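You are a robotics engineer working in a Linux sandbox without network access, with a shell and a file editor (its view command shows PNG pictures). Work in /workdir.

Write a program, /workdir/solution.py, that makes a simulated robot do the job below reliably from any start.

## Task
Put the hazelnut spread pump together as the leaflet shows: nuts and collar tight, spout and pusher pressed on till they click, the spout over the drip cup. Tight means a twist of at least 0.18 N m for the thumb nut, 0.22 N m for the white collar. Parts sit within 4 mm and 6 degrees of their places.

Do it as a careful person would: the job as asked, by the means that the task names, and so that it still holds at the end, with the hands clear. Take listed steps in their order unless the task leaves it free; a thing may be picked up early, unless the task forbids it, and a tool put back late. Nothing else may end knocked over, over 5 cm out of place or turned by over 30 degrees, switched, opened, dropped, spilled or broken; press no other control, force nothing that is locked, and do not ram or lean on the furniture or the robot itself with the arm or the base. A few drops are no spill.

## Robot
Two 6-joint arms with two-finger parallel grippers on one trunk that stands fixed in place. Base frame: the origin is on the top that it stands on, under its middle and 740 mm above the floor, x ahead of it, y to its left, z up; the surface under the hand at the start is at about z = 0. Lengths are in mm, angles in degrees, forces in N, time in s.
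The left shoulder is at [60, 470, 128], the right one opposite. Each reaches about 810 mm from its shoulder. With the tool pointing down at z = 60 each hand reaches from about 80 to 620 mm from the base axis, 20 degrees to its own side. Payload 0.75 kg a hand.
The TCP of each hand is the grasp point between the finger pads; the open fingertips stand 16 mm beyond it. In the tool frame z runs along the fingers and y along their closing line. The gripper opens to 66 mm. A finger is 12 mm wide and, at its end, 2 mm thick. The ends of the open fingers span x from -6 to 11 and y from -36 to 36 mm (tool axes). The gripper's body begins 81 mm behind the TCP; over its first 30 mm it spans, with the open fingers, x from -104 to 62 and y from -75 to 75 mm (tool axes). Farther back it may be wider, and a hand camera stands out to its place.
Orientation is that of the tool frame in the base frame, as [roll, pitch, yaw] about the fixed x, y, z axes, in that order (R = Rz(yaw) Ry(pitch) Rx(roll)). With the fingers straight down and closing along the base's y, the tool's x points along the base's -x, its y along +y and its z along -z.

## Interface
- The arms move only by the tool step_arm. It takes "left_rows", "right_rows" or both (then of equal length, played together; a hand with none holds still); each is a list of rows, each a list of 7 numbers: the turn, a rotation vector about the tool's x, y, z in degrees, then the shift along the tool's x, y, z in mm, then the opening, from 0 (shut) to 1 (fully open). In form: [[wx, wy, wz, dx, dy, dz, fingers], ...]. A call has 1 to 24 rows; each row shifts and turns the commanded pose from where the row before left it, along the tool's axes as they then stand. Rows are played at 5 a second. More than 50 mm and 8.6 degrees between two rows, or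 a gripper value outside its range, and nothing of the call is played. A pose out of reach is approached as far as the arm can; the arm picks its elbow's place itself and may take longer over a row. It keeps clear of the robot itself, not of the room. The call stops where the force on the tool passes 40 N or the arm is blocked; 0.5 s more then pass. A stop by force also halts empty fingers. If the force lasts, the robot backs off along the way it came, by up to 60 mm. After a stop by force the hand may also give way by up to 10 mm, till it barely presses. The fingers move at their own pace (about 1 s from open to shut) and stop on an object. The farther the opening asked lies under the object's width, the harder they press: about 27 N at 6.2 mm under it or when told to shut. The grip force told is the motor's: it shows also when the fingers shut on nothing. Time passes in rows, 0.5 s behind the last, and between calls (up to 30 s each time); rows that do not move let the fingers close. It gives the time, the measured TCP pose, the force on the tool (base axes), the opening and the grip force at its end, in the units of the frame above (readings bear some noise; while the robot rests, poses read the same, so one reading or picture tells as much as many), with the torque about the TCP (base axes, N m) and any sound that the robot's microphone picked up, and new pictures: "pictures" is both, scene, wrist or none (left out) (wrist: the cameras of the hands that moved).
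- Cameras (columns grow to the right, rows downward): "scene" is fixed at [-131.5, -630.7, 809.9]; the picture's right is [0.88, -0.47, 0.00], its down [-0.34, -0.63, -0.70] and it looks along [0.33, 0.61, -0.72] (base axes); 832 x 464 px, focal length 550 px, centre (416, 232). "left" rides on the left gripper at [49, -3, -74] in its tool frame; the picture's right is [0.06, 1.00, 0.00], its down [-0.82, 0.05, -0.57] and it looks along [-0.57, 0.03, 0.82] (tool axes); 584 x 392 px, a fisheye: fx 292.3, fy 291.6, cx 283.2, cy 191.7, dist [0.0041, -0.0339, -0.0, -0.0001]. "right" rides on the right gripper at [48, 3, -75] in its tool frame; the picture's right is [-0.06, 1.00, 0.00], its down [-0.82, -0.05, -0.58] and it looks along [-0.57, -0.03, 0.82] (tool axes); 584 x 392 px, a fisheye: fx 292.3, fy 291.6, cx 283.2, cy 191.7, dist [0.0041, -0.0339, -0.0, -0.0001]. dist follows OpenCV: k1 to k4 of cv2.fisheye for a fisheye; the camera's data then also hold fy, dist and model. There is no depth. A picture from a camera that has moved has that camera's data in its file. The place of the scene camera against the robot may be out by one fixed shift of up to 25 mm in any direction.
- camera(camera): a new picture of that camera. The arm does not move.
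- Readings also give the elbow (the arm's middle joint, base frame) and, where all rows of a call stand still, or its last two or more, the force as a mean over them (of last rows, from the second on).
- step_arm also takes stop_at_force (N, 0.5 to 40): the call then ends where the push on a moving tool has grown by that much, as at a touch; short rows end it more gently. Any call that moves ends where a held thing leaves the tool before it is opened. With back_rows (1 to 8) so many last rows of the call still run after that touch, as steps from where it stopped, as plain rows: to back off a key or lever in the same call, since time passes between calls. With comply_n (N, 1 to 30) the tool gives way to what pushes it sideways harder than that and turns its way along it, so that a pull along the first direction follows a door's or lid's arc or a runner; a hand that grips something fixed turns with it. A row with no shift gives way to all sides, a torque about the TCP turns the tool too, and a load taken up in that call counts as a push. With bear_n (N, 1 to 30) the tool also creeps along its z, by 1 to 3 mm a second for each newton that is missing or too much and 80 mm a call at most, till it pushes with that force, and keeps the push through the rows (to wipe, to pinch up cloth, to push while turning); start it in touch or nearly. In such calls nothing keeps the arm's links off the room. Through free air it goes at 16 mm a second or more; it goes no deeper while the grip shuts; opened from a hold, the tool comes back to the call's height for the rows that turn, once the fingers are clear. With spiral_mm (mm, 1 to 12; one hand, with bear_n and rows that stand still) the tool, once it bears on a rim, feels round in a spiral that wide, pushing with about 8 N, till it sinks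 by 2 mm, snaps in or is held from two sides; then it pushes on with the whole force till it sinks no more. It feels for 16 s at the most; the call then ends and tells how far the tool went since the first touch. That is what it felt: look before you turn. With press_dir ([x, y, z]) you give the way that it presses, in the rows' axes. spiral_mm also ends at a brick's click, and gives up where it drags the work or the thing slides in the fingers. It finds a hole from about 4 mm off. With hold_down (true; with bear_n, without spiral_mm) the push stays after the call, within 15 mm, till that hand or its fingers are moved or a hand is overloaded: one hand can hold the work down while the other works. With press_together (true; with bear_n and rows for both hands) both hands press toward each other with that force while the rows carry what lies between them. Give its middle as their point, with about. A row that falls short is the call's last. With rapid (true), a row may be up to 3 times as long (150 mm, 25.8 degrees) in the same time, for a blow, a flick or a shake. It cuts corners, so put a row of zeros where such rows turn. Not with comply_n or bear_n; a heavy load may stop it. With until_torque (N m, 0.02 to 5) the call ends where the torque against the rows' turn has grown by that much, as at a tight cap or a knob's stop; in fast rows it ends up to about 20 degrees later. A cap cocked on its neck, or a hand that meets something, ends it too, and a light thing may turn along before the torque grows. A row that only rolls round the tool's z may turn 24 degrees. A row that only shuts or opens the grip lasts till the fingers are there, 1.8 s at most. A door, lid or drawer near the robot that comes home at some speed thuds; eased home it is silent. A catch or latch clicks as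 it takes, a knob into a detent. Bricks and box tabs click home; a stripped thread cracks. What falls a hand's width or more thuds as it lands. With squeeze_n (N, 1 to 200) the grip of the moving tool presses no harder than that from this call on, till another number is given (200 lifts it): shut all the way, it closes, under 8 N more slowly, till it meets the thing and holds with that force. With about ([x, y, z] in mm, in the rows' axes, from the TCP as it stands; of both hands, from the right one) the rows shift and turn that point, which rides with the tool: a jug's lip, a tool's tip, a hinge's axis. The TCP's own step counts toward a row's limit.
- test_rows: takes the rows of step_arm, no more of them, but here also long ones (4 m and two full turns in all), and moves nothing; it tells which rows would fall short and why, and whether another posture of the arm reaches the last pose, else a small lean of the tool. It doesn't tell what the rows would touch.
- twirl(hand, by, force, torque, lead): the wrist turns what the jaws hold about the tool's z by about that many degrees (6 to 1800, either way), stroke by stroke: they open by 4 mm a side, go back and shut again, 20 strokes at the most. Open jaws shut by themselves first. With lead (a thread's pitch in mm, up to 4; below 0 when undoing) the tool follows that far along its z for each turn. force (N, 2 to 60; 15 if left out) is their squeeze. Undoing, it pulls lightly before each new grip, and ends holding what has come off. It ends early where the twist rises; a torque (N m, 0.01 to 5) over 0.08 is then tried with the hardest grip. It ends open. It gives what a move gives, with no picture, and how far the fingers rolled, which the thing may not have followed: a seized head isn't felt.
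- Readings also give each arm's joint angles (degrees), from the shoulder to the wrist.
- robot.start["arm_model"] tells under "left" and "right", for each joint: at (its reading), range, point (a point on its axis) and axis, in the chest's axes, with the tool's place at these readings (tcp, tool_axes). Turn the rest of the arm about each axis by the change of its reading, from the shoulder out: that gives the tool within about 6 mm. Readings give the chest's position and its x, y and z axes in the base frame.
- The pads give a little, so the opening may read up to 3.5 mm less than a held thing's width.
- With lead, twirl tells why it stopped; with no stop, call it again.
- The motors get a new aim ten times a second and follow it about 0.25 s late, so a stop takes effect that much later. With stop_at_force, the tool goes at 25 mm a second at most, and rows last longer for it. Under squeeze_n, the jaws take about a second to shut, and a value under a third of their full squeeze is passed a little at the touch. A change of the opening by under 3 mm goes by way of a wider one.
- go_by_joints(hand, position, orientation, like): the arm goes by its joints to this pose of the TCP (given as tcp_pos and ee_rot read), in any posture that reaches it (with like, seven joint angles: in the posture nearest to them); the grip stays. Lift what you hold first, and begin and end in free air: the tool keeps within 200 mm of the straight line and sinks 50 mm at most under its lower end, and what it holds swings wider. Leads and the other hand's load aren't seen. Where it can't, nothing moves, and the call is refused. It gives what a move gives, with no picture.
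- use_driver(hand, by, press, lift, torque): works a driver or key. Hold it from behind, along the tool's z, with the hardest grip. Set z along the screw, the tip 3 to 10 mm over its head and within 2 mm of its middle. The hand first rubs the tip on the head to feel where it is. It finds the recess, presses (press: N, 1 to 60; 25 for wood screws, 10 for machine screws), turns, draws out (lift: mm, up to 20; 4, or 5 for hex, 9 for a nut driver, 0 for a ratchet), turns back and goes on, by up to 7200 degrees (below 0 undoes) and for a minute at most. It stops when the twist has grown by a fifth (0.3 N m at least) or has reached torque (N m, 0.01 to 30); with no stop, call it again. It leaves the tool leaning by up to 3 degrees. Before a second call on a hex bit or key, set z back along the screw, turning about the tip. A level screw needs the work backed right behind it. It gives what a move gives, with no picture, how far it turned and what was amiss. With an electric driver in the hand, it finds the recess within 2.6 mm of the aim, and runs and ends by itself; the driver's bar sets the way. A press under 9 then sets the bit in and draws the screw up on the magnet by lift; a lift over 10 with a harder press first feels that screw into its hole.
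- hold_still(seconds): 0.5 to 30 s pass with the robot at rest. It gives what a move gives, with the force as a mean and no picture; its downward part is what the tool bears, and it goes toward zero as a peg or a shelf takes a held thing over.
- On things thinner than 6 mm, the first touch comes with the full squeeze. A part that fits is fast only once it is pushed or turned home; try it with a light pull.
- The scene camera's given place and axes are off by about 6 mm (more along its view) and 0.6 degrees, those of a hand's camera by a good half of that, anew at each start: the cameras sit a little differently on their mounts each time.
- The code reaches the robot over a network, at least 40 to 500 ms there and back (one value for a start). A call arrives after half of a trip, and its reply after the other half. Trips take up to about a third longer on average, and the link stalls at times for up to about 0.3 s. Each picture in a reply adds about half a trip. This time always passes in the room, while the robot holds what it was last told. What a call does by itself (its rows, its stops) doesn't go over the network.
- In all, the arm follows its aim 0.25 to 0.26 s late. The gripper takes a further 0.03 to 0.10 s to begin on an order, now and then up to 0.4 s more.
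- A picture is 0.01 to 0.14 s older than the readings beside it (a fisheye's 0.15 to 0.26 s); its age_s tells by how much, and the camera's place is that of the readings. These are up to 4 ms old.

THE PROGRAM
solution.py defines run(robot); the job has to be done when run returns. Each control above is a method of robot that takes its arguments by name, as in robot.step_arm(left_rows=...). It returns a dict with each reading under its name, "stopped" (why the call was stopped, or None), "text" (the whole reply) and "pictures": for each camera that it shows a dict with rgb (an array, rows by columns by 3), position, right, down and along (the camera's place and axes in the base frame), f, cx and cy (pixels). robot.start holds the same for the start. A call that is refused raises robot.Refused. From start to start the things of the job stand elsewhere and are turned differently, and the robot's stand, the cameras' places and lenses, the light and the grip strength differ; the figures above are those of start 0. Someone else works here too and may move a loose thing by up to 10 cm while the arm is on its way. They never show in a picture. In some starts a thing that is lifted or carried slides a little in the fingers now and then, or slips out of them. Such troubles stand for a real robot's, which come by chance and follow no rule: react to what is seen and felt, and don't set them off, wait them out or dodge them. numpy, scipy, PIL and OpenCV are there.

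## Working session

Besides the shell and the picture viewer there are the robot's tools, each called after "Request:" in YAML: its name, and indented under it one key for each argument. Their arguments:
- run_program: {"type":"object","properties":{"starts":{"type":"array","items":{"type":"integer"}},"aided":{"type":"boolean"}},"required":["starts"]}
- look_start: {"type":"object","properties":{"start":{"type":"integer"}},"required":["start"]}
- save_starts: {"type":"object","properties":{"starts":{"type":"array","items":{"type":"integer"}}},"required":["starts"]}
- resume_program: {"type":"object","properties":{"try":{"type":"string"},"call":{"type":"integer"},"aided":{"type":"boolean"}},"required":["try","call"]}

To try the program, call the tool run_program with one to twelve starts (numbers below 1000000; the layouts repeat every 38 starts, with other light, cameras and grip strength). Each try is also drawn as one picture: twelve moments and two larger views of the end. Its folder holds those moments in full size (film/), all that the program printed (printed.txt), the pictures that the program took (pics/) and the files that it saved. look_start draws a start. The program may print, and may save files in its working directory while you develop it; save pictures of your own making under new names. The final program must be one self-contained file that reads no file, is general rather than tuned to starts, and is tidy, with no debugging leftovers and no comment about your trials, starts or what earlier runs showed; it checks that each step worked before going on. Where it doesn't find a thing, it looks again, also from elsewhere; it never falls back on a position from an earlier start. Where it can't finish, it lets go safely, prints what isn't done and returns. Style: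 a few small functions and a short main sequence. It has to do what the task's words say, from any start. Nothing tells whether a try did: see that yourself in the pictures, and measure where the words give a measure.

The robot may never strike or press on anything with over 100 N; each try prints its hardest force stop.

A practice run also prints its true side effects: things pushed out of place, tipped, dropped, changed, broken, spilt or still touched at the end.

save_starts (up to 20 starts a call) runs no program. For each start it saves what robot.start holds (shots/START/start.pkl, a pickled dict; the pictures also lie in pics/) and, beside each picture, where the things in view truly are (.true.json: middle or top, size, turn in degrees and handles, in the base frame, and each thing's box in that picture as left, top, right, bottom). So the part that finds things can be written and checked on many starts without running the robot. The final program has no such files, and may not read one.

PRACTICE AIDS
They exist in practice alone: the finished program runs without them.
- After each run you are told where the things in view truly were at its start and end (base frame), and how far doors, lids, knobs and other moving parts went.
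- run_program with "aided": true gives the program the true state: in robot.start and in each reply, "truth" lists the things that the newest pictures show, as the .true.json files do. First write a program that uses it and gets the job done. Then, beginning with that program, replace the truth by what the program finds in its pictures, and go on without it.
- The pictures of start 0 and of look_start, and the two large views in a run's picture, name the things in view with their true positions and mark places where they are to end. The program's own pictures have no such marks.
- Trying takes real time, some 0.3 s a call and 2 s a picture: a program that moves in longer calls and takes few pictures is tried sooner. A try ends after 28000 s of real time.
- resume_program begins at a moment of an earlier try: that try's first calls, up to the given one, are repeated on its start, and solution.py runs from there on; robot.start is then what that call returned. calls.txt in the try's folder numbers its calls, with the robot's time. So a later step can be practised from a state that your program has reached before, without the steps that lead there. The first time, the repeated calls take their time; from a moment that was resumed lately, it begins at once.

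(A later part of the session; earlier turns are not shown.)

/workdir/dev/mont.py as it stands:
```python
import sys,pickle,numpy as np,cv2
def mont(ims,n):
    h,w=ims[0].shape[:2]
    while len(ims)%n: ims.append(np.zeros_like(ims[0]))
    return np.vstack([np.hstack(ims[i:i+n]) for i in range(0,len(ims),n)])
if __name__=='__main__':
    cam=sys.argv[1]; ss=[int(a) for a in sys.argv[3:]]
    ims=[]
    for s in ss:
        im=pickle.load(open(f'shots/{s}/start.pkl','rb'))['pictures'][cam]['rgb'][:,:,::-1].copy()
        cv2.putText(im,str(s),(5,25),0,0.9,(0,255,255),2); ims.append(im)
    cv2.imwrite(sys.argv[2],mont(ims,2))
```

Request:
run_program:
  starts: [0]
  aided: true

```text
start 0: the program ran to its end; ended at 23 s after 15 calls; force stops 0; side effects: none; picture: runs/004_start0/film.png
truly, at the start (base frame, mm): pump housing middle [352.0, 30.0, 64.0], turned -84.0 degrees; yellow liner middle [389.0, 216.0, 47.0], turned 101.0 degrees; pump cover middle [110.0, 141.0, 12.0], turned 17.0 degrees; white barrel middle [154.0, 4.0, 61.0], turned -124.0 degrees; valve ball middle [326.0, -314.0, 35.0], turned -96.0 degrees; return spring middle [254.0, -417.0, 35.0], turned 163.0 degrees; blue piston middle [153.0, -173.0, 46.0], turned 83.0 degrees; red portion ring middle [-21.0, -202.0, 8.0], turned -115.0 degrees; drip cup middle [341.0, 355.0, 9.0], turned 121.0 degrees; thumb nut middle [211.0, 311.0, 8.0], turned -92.0 degrees; thumb nut middle [125.0, 263.0, 8.0], turned -43.0 degrees; white collar middle [159.0, -344.0, 14.0], turned 118.0 degrees; steel spout middle [531.0, -95.0, 18.0], turned 166.0 degrees; brown pusher middle [165.0, -243.0, 11.0], turned -156.0 degrees; draining block middle [336.0, -221.0, 14.0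], turned -96.0 degrees; pump leaflet middle [589.0, 315.0, 133.0], turned -90.0 degrees
truly, at the end (base frame, mm): pump housing middle [352.0, 30.0, 64.0], turned -84.0 degrees; yellow liner middle [389.0, 216.0, 47.0], turned 101.0 degrees; pump cover middle [110.0, 141.0, 12.0], turned 17.0 degrees; white barrel middle [154.0, 4.0, 61.0], turned -124.0 degrees; valve ball middle [326.0, -314.0, 35.0], turned -96.0 degrees; return spring middle [254.0, -417.0, 35.0], turned 163.0 degrees; blue piston middle [153.0, -173.0, 46.0], turned 83.0 degrees; red portion ring middle [-21.0, -202.0, 8.0], turned -115.0 degrees; drip cup middle [341.0, 355.0, 9.0], turned 121.0 degrees; thumb nut middle [211.0, 311.0, 8.0], turned -92.0 degrees; thumb nut middle [125.0, 263.0, 8.0], turned -43.0 degrees; white collar middle [159.0, -344.0, 14.0], turned 118.0 degrees; steel spout middle [531.0, -95.0, 18.0], turned 166.0 degrees; brown pusher middle [165.0, -243.0, 11.0], turned -156.0 degrees; pump leaflet middle [589.0, 315.0, 133.0], turned -90.0 degrees; draining block middle [336.0, -221.0, 14.0], turned -96.0 degrees
, -4.6, 4.9] [31.0, -10.2, 0.0, 99.3, -12.7, 70.5, 32.9]
time: 3.8
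left_tcp_pos: [402.7, 312.1, 256.0]
left_ee_rot: [-179.9, 23.9, 179.8]
left_ft_force: [9.0, -4.6, 4.9]
left_mean force: [8.04, -4.03, 4.11]
left_ft_torque: [0.08, 0.27, 0.04]
left_finger_gap: 66.0
left_gripper_force: 0.1
left_joint angles: [31.0, -10.2, 0.0, 99.3, -12.7, 70.5, 32.9]
left_elbow: [64.8, 465.2, 432.1]
right_tcp_pos: [327.3, -136.2, 247.5]
right_ee_rot: [-179.6, -0.4, -179.9]
right_ft_force: [-2.9, -2.9, -2.4]
right_mean force: [-2.25, -2.37, -2.25]
right_ft_torque: [0.17, -0.21, -0.03]
right_finger_gap: 66.0
right_gripper_force: 0.0
right_joint angles: [51.3, 14.6, 0.0, 67.0, 0.1, 99.0, 51.2]
right_elbow: [143.2, -365.8, 401.4]
left joints allow a turn about the tool's z of: [200.0, -140.0]
chest position: [-0.1, 0.1, 128.1]
chest axes: [[1.0, 0.0, 0.0], [0.0, 1.0, 0.0], [0.0, 0.0, 1.0]]
cmd [530. 475. 215.] got [-4.8  0.6 -1.8] [-0.9  0.5 -0.1] None [-7.7, -0.9, -2.4] [-1.3, 4.6, 0.0, 90.6, 1.6, 60.3, -1.7]
cmd [530. 395. 215.] got [-1.6  0.9  0.3] [-0.8  0.2 -0.1] None [-10.6, 2.3, -4.8] [10.5, 6.3, 0.0, 88.1, -4.2, 61.2, 11.8]
cmd [530. 315. 215.] got [-1.   3.8 -0.3] [-0.6  0.2  0. ] None [-9.7, 3.9, -4.6] [21.2, 10.6, 0.0, 82.4, -9.0, 63.8, 23.5]
cmd [530. 235. 215.] got [ 0.3  2.4 -1.4] [-0.5  0.3 -0.1] None [-10.5, 7.4, -4.7] [30.8, 18.2, 0.0, 71.6, -12.8, 68.9, 33.2]
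cmd [530. 155. 215.] got [1.8 1.3 3.5] [-0.4  0.3 -0.1] None [-12.6, 11.5, -7.0] [38.8, 30.0, 0.0, 52.0, -15.2, 78.5, 39.2]
cmd [500. 155. 160.] got [  4.4  -0.3 -11.8] [0.7 1.4 0. ] None [12.2, -10.2, 1.5] [41.1, 26.3, 0.0, 71.3, -17.3, 65.7, 45.8]
cmd [500. 235. 160.] got [ -0.2  -2.8 -12. ] [0.4 1.3 0.1] None [9.9, -8.0, 0.7] [33.6, 16.0, 0.0, 87.3, -15.6, 57.8, 39.7]
cmd [500. 315. 150.] got [  2.7  -1.4 -11.6] [-0.1  1.3  0.1] None [10.5, -5.3, 0.8] [23.3, 9.7, 0.0, 98.2, -11.7, 50.8, 29.0]
cmd [500. 395. 150.] got [  3.4  -1.2 -10.1] [-0.5  1.4 -0. ] None [10.8, -2.6, 1.7] [11.6, 5.4, 0.0, 103.7, -5.6, 47.8, 14.6]
cmd [500. 475. 150.] got [  3.8  -3.5 -10.3] [-0.9  1.4 -0.1] None [10.9, -0.2, 0.7] [-0.7, 4.1, 0.0, 105.4, 1.6, 46.9, -1.5]
cmd [472. 475.  95.] got [ 1.6 -3.6 -9.7] [-1.   1.3 -0.1] None [10.2, 0.0, -1.1] [-0.8, 3.4, 0.0, 117.9, 2.1, 35.1, -2.1]
cmd [472. 395.  95.] got [ 0.7 -0.7 -1.4] [-0.7  0.4  0.1] None [-6.3, 1.7, -2.7] [12.6, 3.4, 0.0, 116.3, -7.7, 36.4, 17.9]
cmd [472. 315.  95.] got [1.4 2.6 4.1] [-0.6  0.1  0. ] None [-8.0, 4.7, -1.3] [24.5, 7.0, 0.0, 110.4, -14.7, 40.4, 34.0]
```

```bash
cd /workdir; ls -R runs/004_start0 | head -80; head -5 runs/004_start0/printed.txt; cat runs/004_start0/calls.txt | cut -c1-200
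```

```text
runs/004_start0:
calls.txt
film
film.png
pics
printed.txt
solution.py

runs/004_start0/film:
00_0s.png
01_0s.png
02_6s.png
03_6s.png
04_12s.png
05_12s.png
06_17s.png
07_17s.png
08_23s.png
09_23s.png
10_23s.png
11_23s.png

runs/004_start0/pics:
000_left.json
000_left.png
000_right.json
000_right.png
000_scene.json
000_scene.png
002_left.json
002_left.png
003_left.json
003_left.png
005_left.json
005_left.png
006_left.json
006_left.png
007_left.json
007_left.png
008_left.json
008_left.png
010_left.json
010_left.png
011_left.json
011_left.png
012_left.json
012_left.png
013_left.json
013_left.png
015_left.json
015_left.png
016_left.json
016_left.png
017_left.json
017_left.png
018_left.json
018_left.png
/workdir/runs/004_start0 ['.link', 'solution.py', 'printed.txt', 'pics'] 3.13.15 (main, Aug  5 2026, 12:25:43) [GCC 15.3.0] True
cmd [330. 315. 290.] got [ 1.8 -2.4 -3. ] [-0.   0.7 -0. ] None [6.8, -4.9, 5.3] [29.9, -7.3, 0.0, 87.0, 0.3, 100.9, 29.9]
cmd [400. 315. 260.] got [ 2.7 -2.9 -4. ] [-0.1  1.1 -0.2] None [9.0, -4.6, 4.9] [31.0, -10.2, 0.0, 99.3, -12.7, 70.5, 32.9]
time: 3.8
left_tcp_pos: [402.7, 312.1, 256.0]
1 2.0 s step_arm
2 3.8 s step_arm
3 6.0 s step_arm
4 7.4 s step_arm
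5 8.8 s step_arm
6 10.2 s step_arm
7 11.6 s step_arm
8 12.9 s step_arm
9 14.3 s step_arm
10 15.9 s step_arm
11 17.4 s step_arm
12 18.7 s step_arm
13 20.1 s step_arm
14 21.5 s step_arm
15 22.9 s step_arm
```

View /workdir/runs/004_start0/film.png

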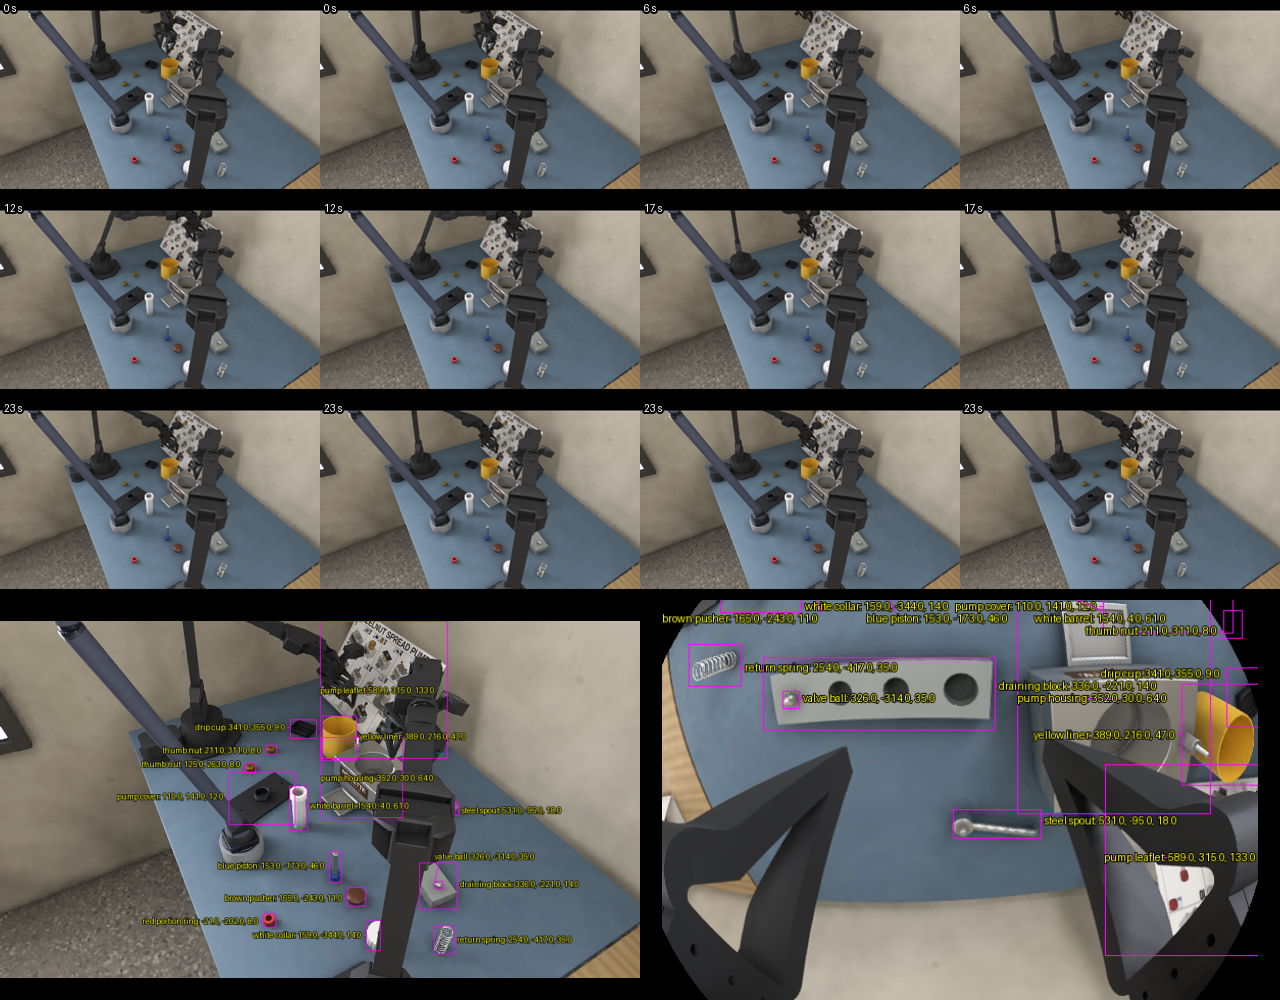

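```bash
cd /workdir; python3 -c "
import cv2,glob,numpy as np,sys
sys.path.insert(0,'dev')
from mont import mont
fs=sorted(glob.glob('runs/004_start0/pics/*_left.png'))[1:]
ims=[cv2.rotate(cv2.imread(f),cv2.ROTATE_180) for f in fs]
cv2.imwrite('pics/l1.png',mont(ims[:6],3)); cv2.imwrite('pics/l2.png',mont(ims[6:],3))
"
```

```text
(no output)
```

View /workdir/pics/l1.png

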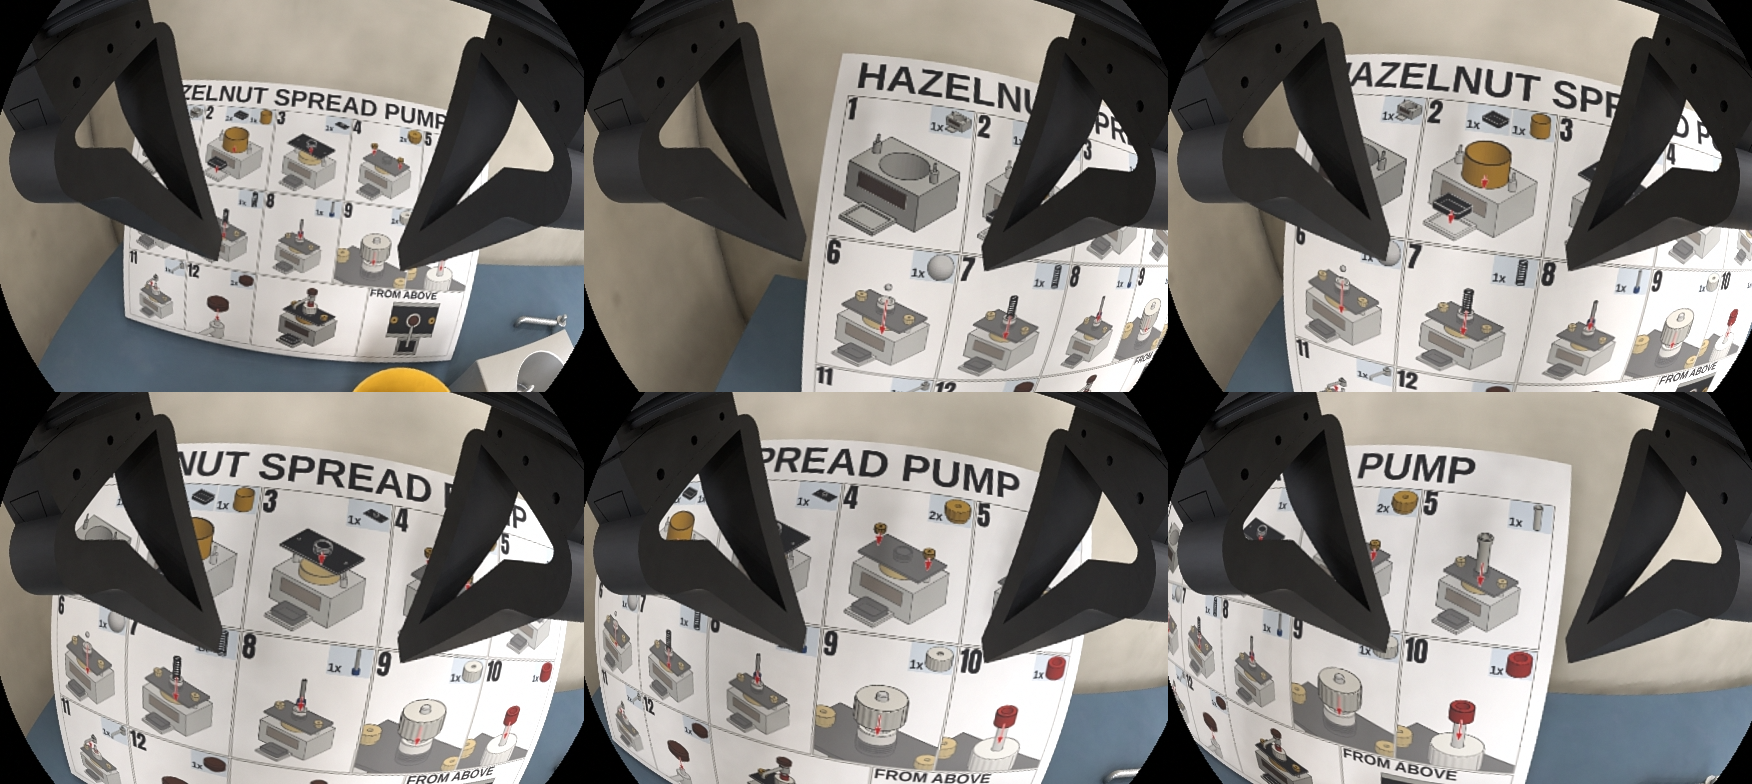

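View /workdir/pics/l2.png

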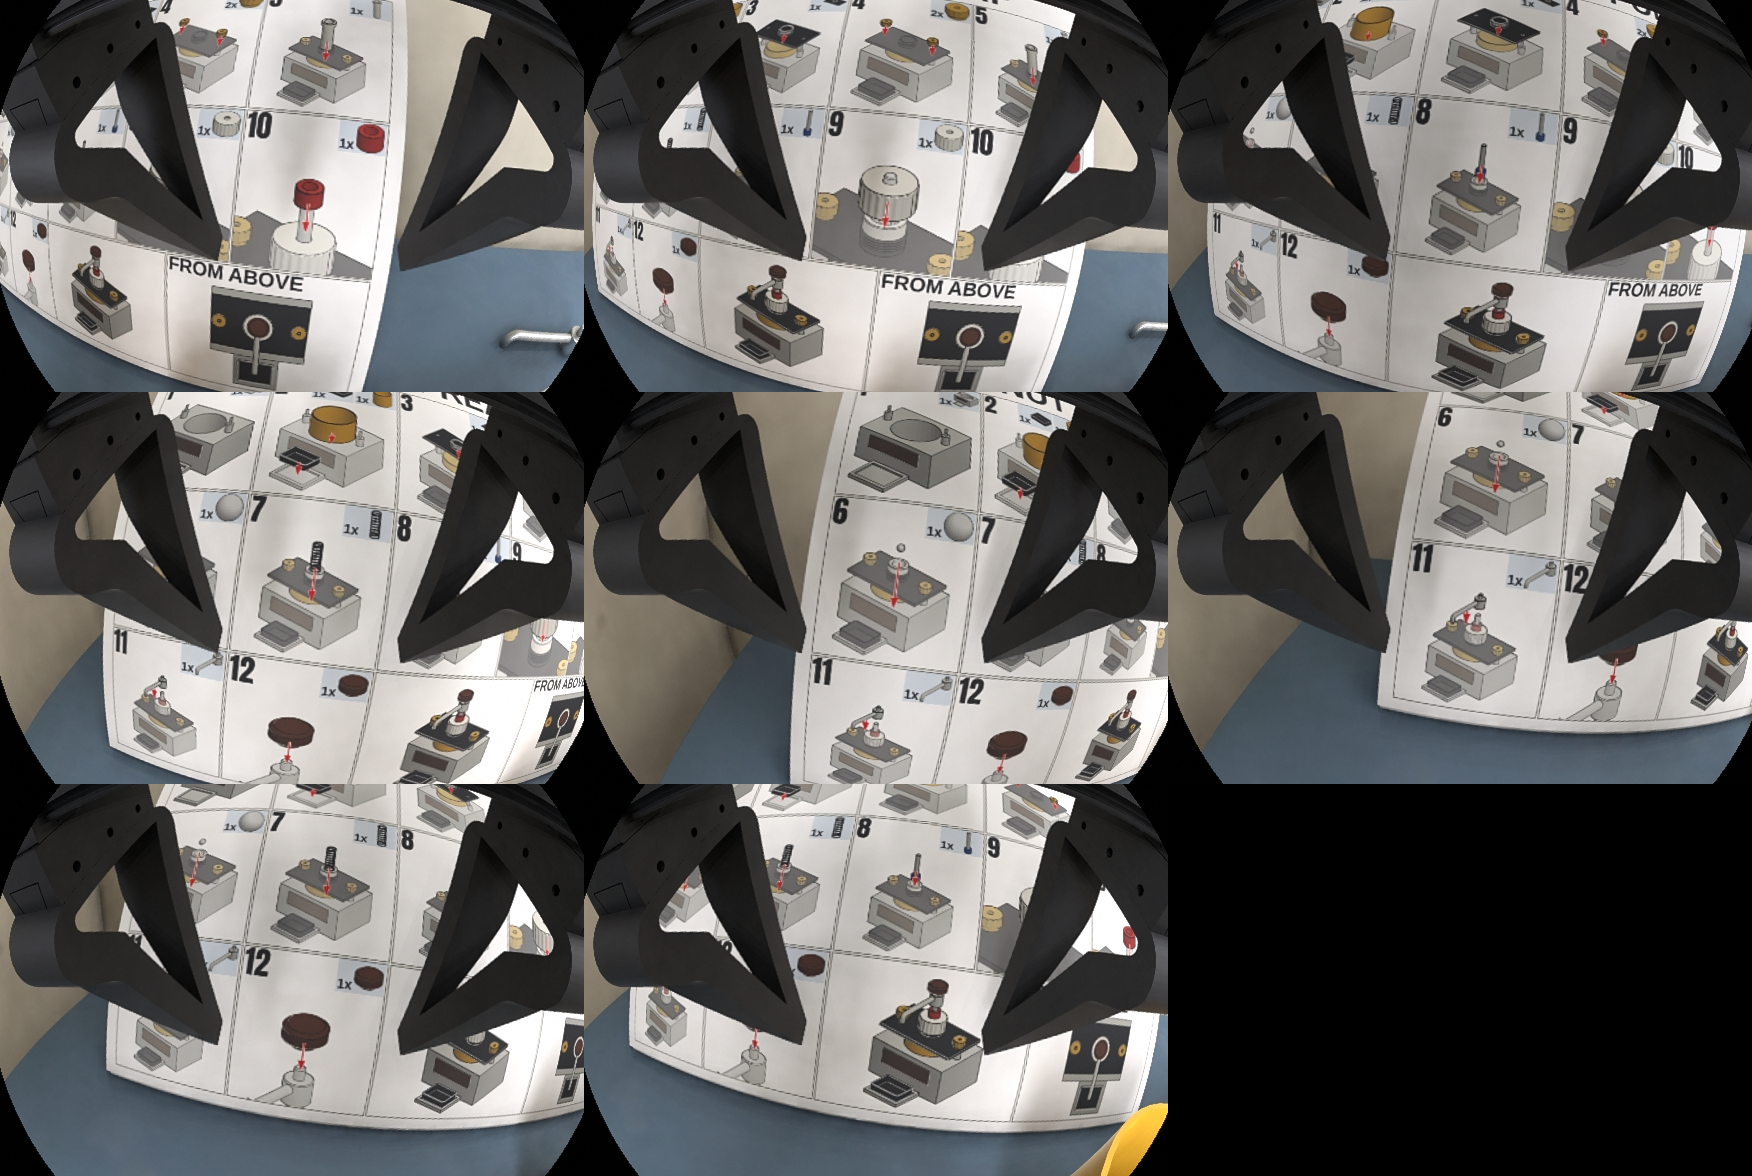

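```bash
cd /workdir; cat > dev/truth.py <<'E'
import json,numpy as np
def things(s):
    seen={}
    for c in ['scene','left','right']:
        d=json.load(open(f'/workdir/shots/{s}/pics/000_{c}.true.json'))
        for t in d['things']: seen[(t['name'],tuple(t['centre']))]=t
    return list(seen.values())
E
python3 - <<'E'
import sys; sys.path.insert(0,'dev')
from truth import *
SL=np.array([60,470]);SR=np.array([60,-470])
for s in range(38):
    T=things(s); h=[t for t in T if t['name']=='pump housing'][0]
    y=np.radians(h['yaw']); c=np.array(h['centre'][:2])+38*np.array([-np.sin(y),np.cos(y)])
    ex=np.array([np.cos(y),np.sin(y)]); ey=np.array([-np.sin(y),np.cos(y)])
    d=lambda p:f"{np.linalg.norm(p-SL):.0f}/{np.linalg.norm(p-SR):.0f}"
    print(s,'axis',c.round(),h['yaw'],d(c),'studs',d(c+70*ex),d(c-70*ex),'tray',d(c-105*ey),'| maxpart',max(min(np.linalg.norm(np.array(t['centre'][:2])-SL),np.linalg.norm(np.array(t['centre'][:2])-SR)) for t in T if t['name'] not in('pump leaflet','pump housing')).round(),'min',min(min(np.linalg.norm(np.array(t['centre'][:2])-SL),np.linalg.norm(np.array(t['centre'][:2])-SR)) for t in T).round())
E
```

```text
0 axis [390.  34.] -84.0 547/602 studs 608/550 488/658 tray 501/542 | maxpart 602.0 min 160.0
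1 axis [317. 135.] 77.0 423/657 studs 382/726 470/588 tray 508/683 | maxpart 476.0 min 151.0
2 axis [362.  16.] -89.0 546/572 studs 606/515 488/632 tray 497/522 | maxpart 590.0 min 168.0
3 axis [163. -97.] 179.0 576/387 studs 567/376 594/410 tray 474/489 | maxpart 571.0 min 136.0
4 axis [391. -25.] -90.0 595/555 studs 655/500 539/612 tray 544/499 | maxpart 650.0 min 166.0
5 axis [243.  15.] -73.0 490/519 studs 560/465 421/576 tray 493/462 | maxpart 652.0 min 213.0
6 axis [406. -35.] -83.0 612/555 studs 675/509 551/606 tray 572/486 | maxpart 699.0 min 135.0
7 axis [317.  10.] -1.0 527/544 studs 565/580 495/516 tray 620/453 | maxpart 646.0 min 179.0
8 axis [391. -25.] -90.0 595/555 studs 655/500 539/612 tray 544/499 | maxpart 694.0 min 176.0
9 axis [293.  29.] -91.0 498/551 studs 561/488 438/616 tray 457/517 | maxpart 518.0 min 118.0
10 axis [501.  86.] -87.0 585/710 studs 635/659 538/764 tray 514/645 | maxpart 633.0 min 149.0
11 axis [328. -49.] -175.0 584/499 studs 561/460 614/545 tray 489/586 | maxpart 605.0 min 225.0
12 axis [335. -28.] -90.0 569/521 studs 631/463 509/581 tray 526/474 | maxpart 624.0 min 165.0
13 axis [410. -20.] -85.0 602/570 studs 663/521 543/623 tray 556/505 | maxpart 632.0 min 171.0
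14 axis [352.  13.] -85.0 542/565 studs 605/510 481/623 tray 502/510 | maxpart 653.0 min 145.0
15 axis [378. 110.] -89.0 481/661 studs 536/601 430/723 tray 420/616 | maxpart 624.0 min 182.0
16 axis [335.  65.] 89.0 490/601 studs 434/665 549/539 tray 557/654 | maxpart 495.0 min 161.0
17 axis [364. -70.] -90.0 620/502 studs 682/449 560/560 tray 576/447 | maxpart 580.0 min 161.0
18 axis [404.  53.] -92.0 541/626 studs 595/567 491/686 tray 478/578 | maxpart 654.0 min 193.0
19 axis [230.  -4.] 173.0 503/496 studs 476/485 539/517 tray 412/599 | maxpart 520.0 min 189.0
20 axis [300.  12.] -91.0 517/539 studs 579/476 457/603 tray 475/503 | maxpart 602.0 min 144.0
21 axis [308.  91.] -83.0 453/613 studs 517/554 391/674 tray 418/566 | maxpart 605.0 min 144.0
22 axis [329. -37.] 89.0 574/509 studs 514/571 636/451 tray 632/571 | maxpart 631.0 min 182.0
23 axis [174.  -5.] 14.0 489/479 studs 493/515 494/450 tray 594/389 | maxpart 630.0 min 186.0
24 axis [381.  87.] -90.0 500/643 studs 555/583 448/704 tray 440/597 | maxpart 633.0 min 235.0
25 axis [404. -20.] -2.0 599/567 studs 644/610 559/529 tray 686/485 | maxpart 481.0 min 164.0
26 axis [354.  23.] -100.0 535/575 studs 588/510 486/640 tray 469/546 | maxpart 636.0 min 182.0
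27 axis [347.  99.] -90.0 469/637 studs 526/576 416/700 tray 413/597 | maxpart 717.0 min 129.0
28 axis [438. -69.] 173.0 658/552 studs 614/513 707/596 tray 585/639 | maxpart 503.0 min 188.0
29 axis [482. 102.] -79.0 560/711 studs 617/666 507/760 tray 502/638 | maxpart 708.0 min 233.0
30 axis [372.  67.] -85.0 509/621 studs 569/565 452/680 tray 461/567 | maxpart 603.0 min 165.0
31 axis [259.  12.] -93.0 499/521 studs 563/456 438/588 tray 462/497 | maxpart 502.0 min 155.0
32 axis [328.  17.] -82.0 526/556 studs 591/502 462/613 tray 495/500 | maxpart 570.0 min 187.0
33 axis [333. -86.] -86.0 620/471 studs 685/419 555/527 tray 588/412 | maxpart 582.0 min 245.0
34 axis [391. -25.] -90.0 595/555 studs 655/500 539/612 tray 544/499 | maxpart 592.0 min 129.0
35 axis [273.  55.] -95.0 467/566 studs 527/500 409/633 tray 420/545 | maxpart 615.0 min 157.0
36 axis [213.   2.] 165.0 492/497 studs 458/498 534/505 tray 408/601 | maxpart 600.0 min 139.0
37 axis [268.  -1.] -139.0 515/513 studs 539/451 498/577 tray 415/566 | maxpart 698.0 min 158.0
```

```bash
cd /workdir; cat > dev/lab.py <<'E'
"""Scratch helpers for probes (not part of the final program)."""
import numpy as np, pickle, cv2, time
from scipy.spatial.transform import Rotation as Rot
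SIDE={'left':1,'right':-1}
def rv(v): return cv2.Rodrigues(np.radians(np.asarray(v,float)))[0]
def rx(a): return rv([a,0,0])
def ry(a): return rv([0,a,0])
def rz(a): return rv([0,0,a])
def rotvec(R): return np.degrees(Rot.from_matrix(R).as_rotvec())
def T(R=np.eye(3),p=(0,0,0)):
    M=np.eye(4);M[:3,:3]=R;M[:3,3]=p;return M
inv=np.linalg.inv
L1,L2,L3,BEND=305.94,300.,199.7,11.31
LIM=np.array([[-175,175],[-104,70],[2,178],[-175,175],[-105,126],[-175,175]],float)
def chain(h,q):
    s=SIDE[h];out=[]
    M=T(rz(-s*q[0]),(60,470*s,128));out.append(M)
    M=M@T(ry(q[1]));out.append(M)
    M=M@T(ry(q[2]),(60,0,300));out.append(M)
    M=M@T(rz(-s*q[3]));out.append(M)
    M=M@T(ry(q[4]),(0,0,L2));out.append(M)
    M=M@T(rz(-s*q[5]));out.append(M)
    out.append(M@T(p=(0,0,L3)))
    return out
def fk(h,q): return chain(h,q)[-1]
def ik(h,M):
    s=SIDE[h];w=M[:3,3]-L3*M[:3,2]-(60,470*s,128)
    r=np.hypot(w[0],w[1]);d=np.linalg.norm(w)
    if d>L1+L2-.01 or d<20: return None
    az=np.degrees(np.arctan2(w[1],w[0]))
    a=np.degrees(np.arctan2(r,w[2])-np.arccos((L1**2+d*d-L2**2)/(2*L1*d)))
    e=180-np.degrees(np.arccos((L1**2+L2**2-d*d)/(2*L1*L2)))
    q1,q2=a-BEND,e+BEND
    W=(rz(az)@ry(q1+q2)).T@M[:3,:3]
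    return np.array([-s*az,q1,q2,-s*np.degrees(np.arctan2(W[1,2],W[0,2])),np.degrees(np.arccos(W[2,2])),-s*np.degrees(np.arctan2(W[2,1],-W[2,0]))])
def ok(q): return q is not None and np.all(q>LIM[:,0]+1) and np.all(q<LIM[:,1]-1)
def tool(p,az,tilt,roll=0):
    """fingers lean by tilt toward azimuth az; camera behind."""
    return T(rz(az)@ry(180-tilt)@rz(roll),p)
def pose(r,h): return T(Rot.from_euler('xyz',r[h+'_ee_rot'],degrees=True).as_matrix(),r[h+'_tcp_pos'])
def joints(r,h): return np.delete(np.array(r[h+'_joint angles']),2)
def campose(p): 
    R=np.array([p['right'],p['down'],p['along']]).T
    u,_,v=np.linalg.svd(R)
    return T(u@v,p['position'])
class Log:
    def __init__(s,robot): s.robot=robot;s.start=robot.start;s.Refused=robot.Refused;s.f=open('log.pkl','wb');pickle.dump(('start',{},robot.start),s.f)
    def __getattr__(s,n):
        def f(**kw):
            r=getattr(s.robot,n)(**kw);pickle.dump((n,kw,r),s.f);s.f.flush();return r
        return f
def load(run):
    out=[]
    with open(f'{run}/log.pkl','rb') as f:
        while True:
            try: out.append(pickle.load(f))
            except EOFError: return out
class Arm:
    def __init__(s,robot,h):
        s.robot=robot;s.h=h;s.r=robot.start;s.M=pose(s.r,h);s.g=1.;s.cam=inv(s.M)@campose(robot.start['pictures'][h]) if h in robot.start['pictures'] else None
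    def play(s,Ms,still=2,pictures=None,**kw):
        rows=[]
        for M in Ms:
            D=inv(s.M)@M;rows.append([*map(float,rotvec(D[:3,:3])),*map(float,D[:3,3]),s.g]);s.M=M
        rows+=[[0,0,0,0,0,0,s.g]]*still
        while rows:
            k=dict(kw)
            if len(rows)<=24 and pictures: k['pictures']=pictures
            s.r=s.robot.step_arm(**{s.h+'_rows':rows[:24]},**k);rows=rows[24:]
            if s.r['stopped']: print('STOP',s.r['stopped']);break
        return s.r
    def line(s,M,step=40,**kw):
        v=rotvec(s.M[:3,:3].T@M[:3,:3]);d=M[:3,3]-s.M[:3,3]
        n=int(max(1,np.ceil(np.linalg.norm(d)/step),np.ceil(np.linalg.norm(v)/8)))
        return s.play([T(s.M[:3,:3]@rv(v*i/n),s.M[:3,3]+d*i/n) for i in range(1,n+1)],**kw)
    def jgo(s,M,**kw):
        q0,q1=ik(s.h,s.M),ik(s.h,M)
        assert ok(q1),(q1,M)
        n=1
        while True:
            Ms=[fk(s.h,q0+(q1-q0)*i/n) for i in range(n+1)]
            if all(np.linalg.norm(a[:3,3]-b[:3,3])<45 and np.linalg.norm(rotvec(a[:3,:3].T@b[:3,:3]))<8.3 for a,b in zip(Ms,Ms[1:])):break
            n+=1
        return s.play(Ms[1:],**kw)
    def hop(s,M,z=230,**kw):
        def up(A):
            B=A.copy();B[2,3]=max(z,A[2,3])
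            while not ok(ik(s.h,B)) and np.hypot(*(B[:2,3]-(60,470*SIDE[s.h])))>300: B[:2,3]+=.02*((60,470*SIDE[s.h])-B[:2,3])
            return B
        s.line(up(s.M),still=0);s.jgo(up(M),still=0);return s.line(M,**kw)
    def azim(s,p): return np.degrees(np.arctan2(p[1]-470*SIDE[s.h],p[0]-60))
    def view(s,p,az,tilt,dist,roll=0):
        M=tool((0,0,0),az,tilt,roll);C=M@s.cam
        M[:3,3]=np.array(p)-dist*C[:3,2]-C[:3,3];return M
E
python3 - <<'E'
import sys,pickle; sys.path.insert(0,'dev')
from lab import *
np.set_printoptions(precision=2,suppress=True)
for s in range(0,40,5):
    r=pickle.load(open(f'shots/{s}/start.pkl','rb'))
    for h in SIDE:
        q=joints(r,h);M=pose(r,h);D=inv(M)@fk(h,q);C=inv(M)@campose(r['pictures'][h])
        print(s,h,D[:3,3],rotvec(D[:3,:3]),ik(h,M)-q,C[:3,3],rotvec(C[:3,:3]))
E
cat > solution.py <<'E'
import sys; sys.path.insert(0,'/workdir/dev')
from lab import *
def run(robot):
    robot=Log(robot)
    A={h:Arm(robot,h) for h in SIDE}
    P={}
    for t in robot.start['truth']: P.setdefault(t['name'],t)
    print(P.keys())
    A['right'].hop(tool((300,-400,260),0,0))
    def shots(h,p,views):
        a=A[h]
        for daz,tilt,dist in views:
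            M=a.view(p,a.azim(p)+daz,tilt,dist)
            if not ok(ik(h,M)): print('skip',p,daz,tilt);continue
            a.hop(M,z=200,pictures='wrist')
    c=lambda n:np.array(P[n]['centre'],float)
    shots('left',(390,34,85),[(0,0,200),(30,20,230),(-30,20,230),(0,-10,260)])
    shots('left',(285,23,10),[(-60,0,200)])
    shots('left',c('yellow liner')+(0,0,45),[(0,-30,150),(0,10,170),(60,20,170)])
    shots('left',c('drip cup'),[(0,-30,130),(0,0,130),(0,30,140)])
    shots('left',c('thumb nut'),[(0,-30,120),(0,0,120),(40,25,130)])
    shots('left',c('pump cover'),[(0,-30,170),(60,0,170),(0,30,170)])
    A['left'].hop(tool((300,400,260),0,0))
    shots('right',c('white barrel')+(0,0,60),[(0,-30,125),(0,0,125)])
    shots('right',c('white barrel')+(0,0,10),[(-30,40,190)])
    shots('right',c('blue piston')+(0,0,46),[(0,-30,125)])
    shots('right',c('blue piston'),[(0,35,150)])
    shots('right',c('brown pusher'),[(-30,-30,130),(-60,25,130)])
    shots('right',c('white collar'),[(0,-30,135),(-60,15,135)])
    shots('right',c('red portion ring'),[(0,-30,120),(0,30,130)])
    shots('right',c('return spring')+(0,0,30),[(0,-30,120),(0,20,130)])
    shots('right',c('valve ball'),[(0,-30,120),(0,20,130)])
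    shots('right',c('steel spout'),[(0,10,150),(-40,35,150),(30,35,150)])
E
```

```text
0 left [-0.24 -0.16  0.15] [-0.02  0.11  0.1 ] [ 0.05 -0.11  0.13 -0.07 -0.09  0.13] [ 49.21  -2.44 -72.99] [-27.97 -26.41  83.63]
0 right [-0.27  0.21  0.39] [0.05 0.04 0.  ] [ 0.01 -0.11  0.08 -0.   -0.03  0.01] [ 47.92   3.03 -75.3 ] [-26.81 -28.52  90.16]
5 left [-0.44  0.07  0.26] [-0.06  0.06 -0.  ] [ 0.05 -0.27  0.45 -0.02 -0.26  0.04] [ 48.72  -3.13 -73.7 ] [-27.96 -26.39  83.72]
5 right [0.06 0.26 0.14] [-0.02  0.13  0.  ] [ 0.03 -0.07  0.05 -0.12 -0.05 -0.01] [ 47.05   2.66 -74.06] [-26.71 -28.46  90.36]
10 left [-0.52 -0.35  0.08] [-0.07  0.07  0.1 ] [ 0.   -0.19  0.21  0.01 -0.12  0.1 ] [ 47.22  -3.31 -73.69] [-27.96 -26.43  83.55]
10 right [ 0.11 -0.1   0.69] [0.05 0.13 0.  ] [ 0.03 -0.03 -0.08 -0.07 -0.    0.01] [ 48.19   2.62 -75.47] [-26.74 -28.51  90.1 ]
15 left [ 0.02 -0.08 -0.1 ] [-0.04  0.04 -0.  ] [-0.01 -0.06  0.1  -0.01 -0.1  -0.01] [ 47.31  -2.74 -73.6 ] [-28.16 -26.46  83.7 ]
15 right [ 0.01  0.48 -0.06] [ 0.04  0.08 -0.1 ] [-0.02 -0.18  0.29 -0.05 -0.2   0.07] [ 47.93   2.91 -75.5 ] [-26.85 -28.57  90.3 ]
20 left [-0.23 -0.27  0.36] [-0.04  0.08  0.1 ] [ 0.02 -0.14  0.16 -0.05 -0.09  0.11] [ 47.92  -3.63 -73.71] [-27.99 -26.39  83.65]
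20 right [-0.03  0.83 -0.31] [-0.08 -0.   -0.12] [-0.05 -0.1   0.19 -0.06 -0.02  0.06] [ 48.02   3.04 -75.59] [-26.82 -28.48  90.17]
25 left [-0.31 -0.33  0.03] [-0.04  0.05 -0.  ] [ 0.01 -0.14  0.17 -0.01 -0.1   0.01] [ 47.31  -2.84 -74.  ] [-28.09 -26.49  83.56]
25 right [-0.07  0.08  0.75] [0.04 0.14 0.09] [ 0.04 -0.09 -0.02 -0.09 -0.01 -0.06] [ 48.14   3.08 -74.92] [-26.85 -28.55  90.24]
30 left [ 0.03 -0.41  0.02] [0.05 0.09 0.1 ] [ 0.01 -0.07  0.08 -0.1  -0.04  0.09] [ 47.48  -3.36 -73.38] [-28.04 -26.48  83.7 ]
30 right [-0.29 -0.03  0.9 ] [0.11 0.09 0.  ] [ 0.03 -0.12  0.02 -0.01 -0.04  0.03] [ 47.95   2.86 -75.33] [-26.85 -28.54  90.35]
35 left [-0.09 -0.55  0.3 ] [0.03 0.03 0.11] [-0.02 -0.08  0.05 -0.04  0.04  0.08] [ 48.14  -3.36 -73.51] [-28.2  -26.48  83.65]
35 right [-0.35  0.31 -0.02] [ 0.01  0.04 -0.1 ] [ 0.03 -0.17  0.27 -0.03 -0.13  0.12] [ 47.9    2.71 -75.68] [-26.96 -28.53  90.18]
```

Request:
run_program:
  starts: [0]
  aided: true

```text
start 0: the program ran to its end; ended at 187 s after 108 calls; force stops 0; side effects: none; picture: runs/005_start0/film.png
truly, at the start (base frame, mm): pump housing middle [352.0, 30.0, 64.0], turned -84.0 degrees; yellow liner middle [389.0, 216.0, 47.0], turned 101.0 degrees; pump cover middle [110.0, 141.0, 12.0], turned 17.0 degrees; white barrel middle [154.0, 4.0, 61.0], turned -124.0 degrees; valve ball middle [326.0, -314.0, 35.0], turned -96.0 degrees; return spring middle [254.0, -417.0, 35.0], turned 163.0 degrees; blue piston middle [153.0, -173.0, 46.0], turned 83.0 degrees; red portion ring middle [-21.0, -202.0, 8.0], turned -115.0 degrees; drip cup middle [341.0, 355.0, 9.0], turned 121.0 degrees; thumb nut middle [211.0, 311.0, 8.0], turned -92.0 degrees; thumb nut middle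 [125.0, 263.0, 8.0], turned -43.0 degrees; white collar middle [159.0, -344.0, 14.0], turned 118.0 degrees; steel spout middle [531.0, -95.0, 18.0], turned 166.0 degrees; brown pusher middle [165.0, -243.0, 11.0], turned -156.0 degrees; draining block middle [336.0, -221.0, 14.0], turned -96.0 degrees; pump leaflet middle [589.0, 315.0, 133.0], turned -90.0 degrees
truly, at the end (base frame, mm): pump housing middle [352.0, 30.0, 64.0], turned -84.0 degrees; yellow liner middle [389.0, 216.0, 47.0], turned 101.0 degrees; pump cover middle [110.0, 141.0, 12.0], turned 17.0 degrees; white barrel middle [154.0, 4.0, 61.0], turned -124.0 degrees; return spring middle [254.0, -417.0, 35.0], turned 163.0 degrees; blue piston middle [153.0, -173.0, 46.0], turned 83.0 degrees; red portion ring middle [-21.0, -202.0, 8.0], turned -115.0 degrees; drip cup middle [372.0, 398.0, 9.0], turned 129.0 degrees; thumb nut middle [211.0, 311.0, 8.0], turned -92.0 degrees; thumb nut middle [125.0, 263.0, 8.0], turned -43.0 degrees; white collar middle [159.0, -344.0, 14.0], turned 118.0 degrees; steel spout middle [531.0, -95.0, 18.0], turned 166.0 degrees; brown pusher middle [165.0, -243.0, 11.0], turned -156.0 degrees; draining block middle [336.0, -221.0, 14.0], turned -96.0 degrees; pump leaflet middle [589.0, 315.0, 133.0], turned -90.0 degrees
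dict_keys(['pump housing', 'yellow liner', 'pump cover', 'white barrel', 'valve ball', 'return spring', 'blue piston', 'red portion ring', 'drip cup', 'thumb nut', 'white collar', 'steel spout', 'brown pusher', 'draining block', 'pump leaflet'])
skip [154.   4. 121.] 0 -30
```

```bash
cd /workdir; cat > dev/sheet.py <<'E'
import sys; sys.path.insert(0,'/workdir/dev')
from lab import *
from mont import mont
def pics(run):
    return [(i,c,p,r) for i,(n,kw,r) in enumerate(load(run)) for c,p in r.get('pictures',{}).items()]
if __name__=='__main__':
    P=pics(sys.argv[1]);a,b=int(sys.argv[3]),int(sys.argv[4])
    ims=[]
    for k,(i,c,p,r) in list(enumerate(P))[a:b]:
        if c=='scene':continue
        im=p['rgb'][::-1,::-1,::-1].copy();cv2.putText(im,f'{k} c{i} {c[0]}',(5,25),0,0.7,(0,255,255),2);ims.append(im)
    cv2.imwrite(sys.argv[2],mont(ims,3));print(len(P))
E
python3 dev/sheet.py runs/005_start0 pics/a.png 3 12; python3 dev/sheet.py runs/005_start0 pics/b.png 12 21;python3 dev/sheet.py runs/005_start0 pics/c.png 21 30;python3 dev/sheet.py runs/005_start0 pics/d.png 30 39
```

```text
37
37
37
37
```

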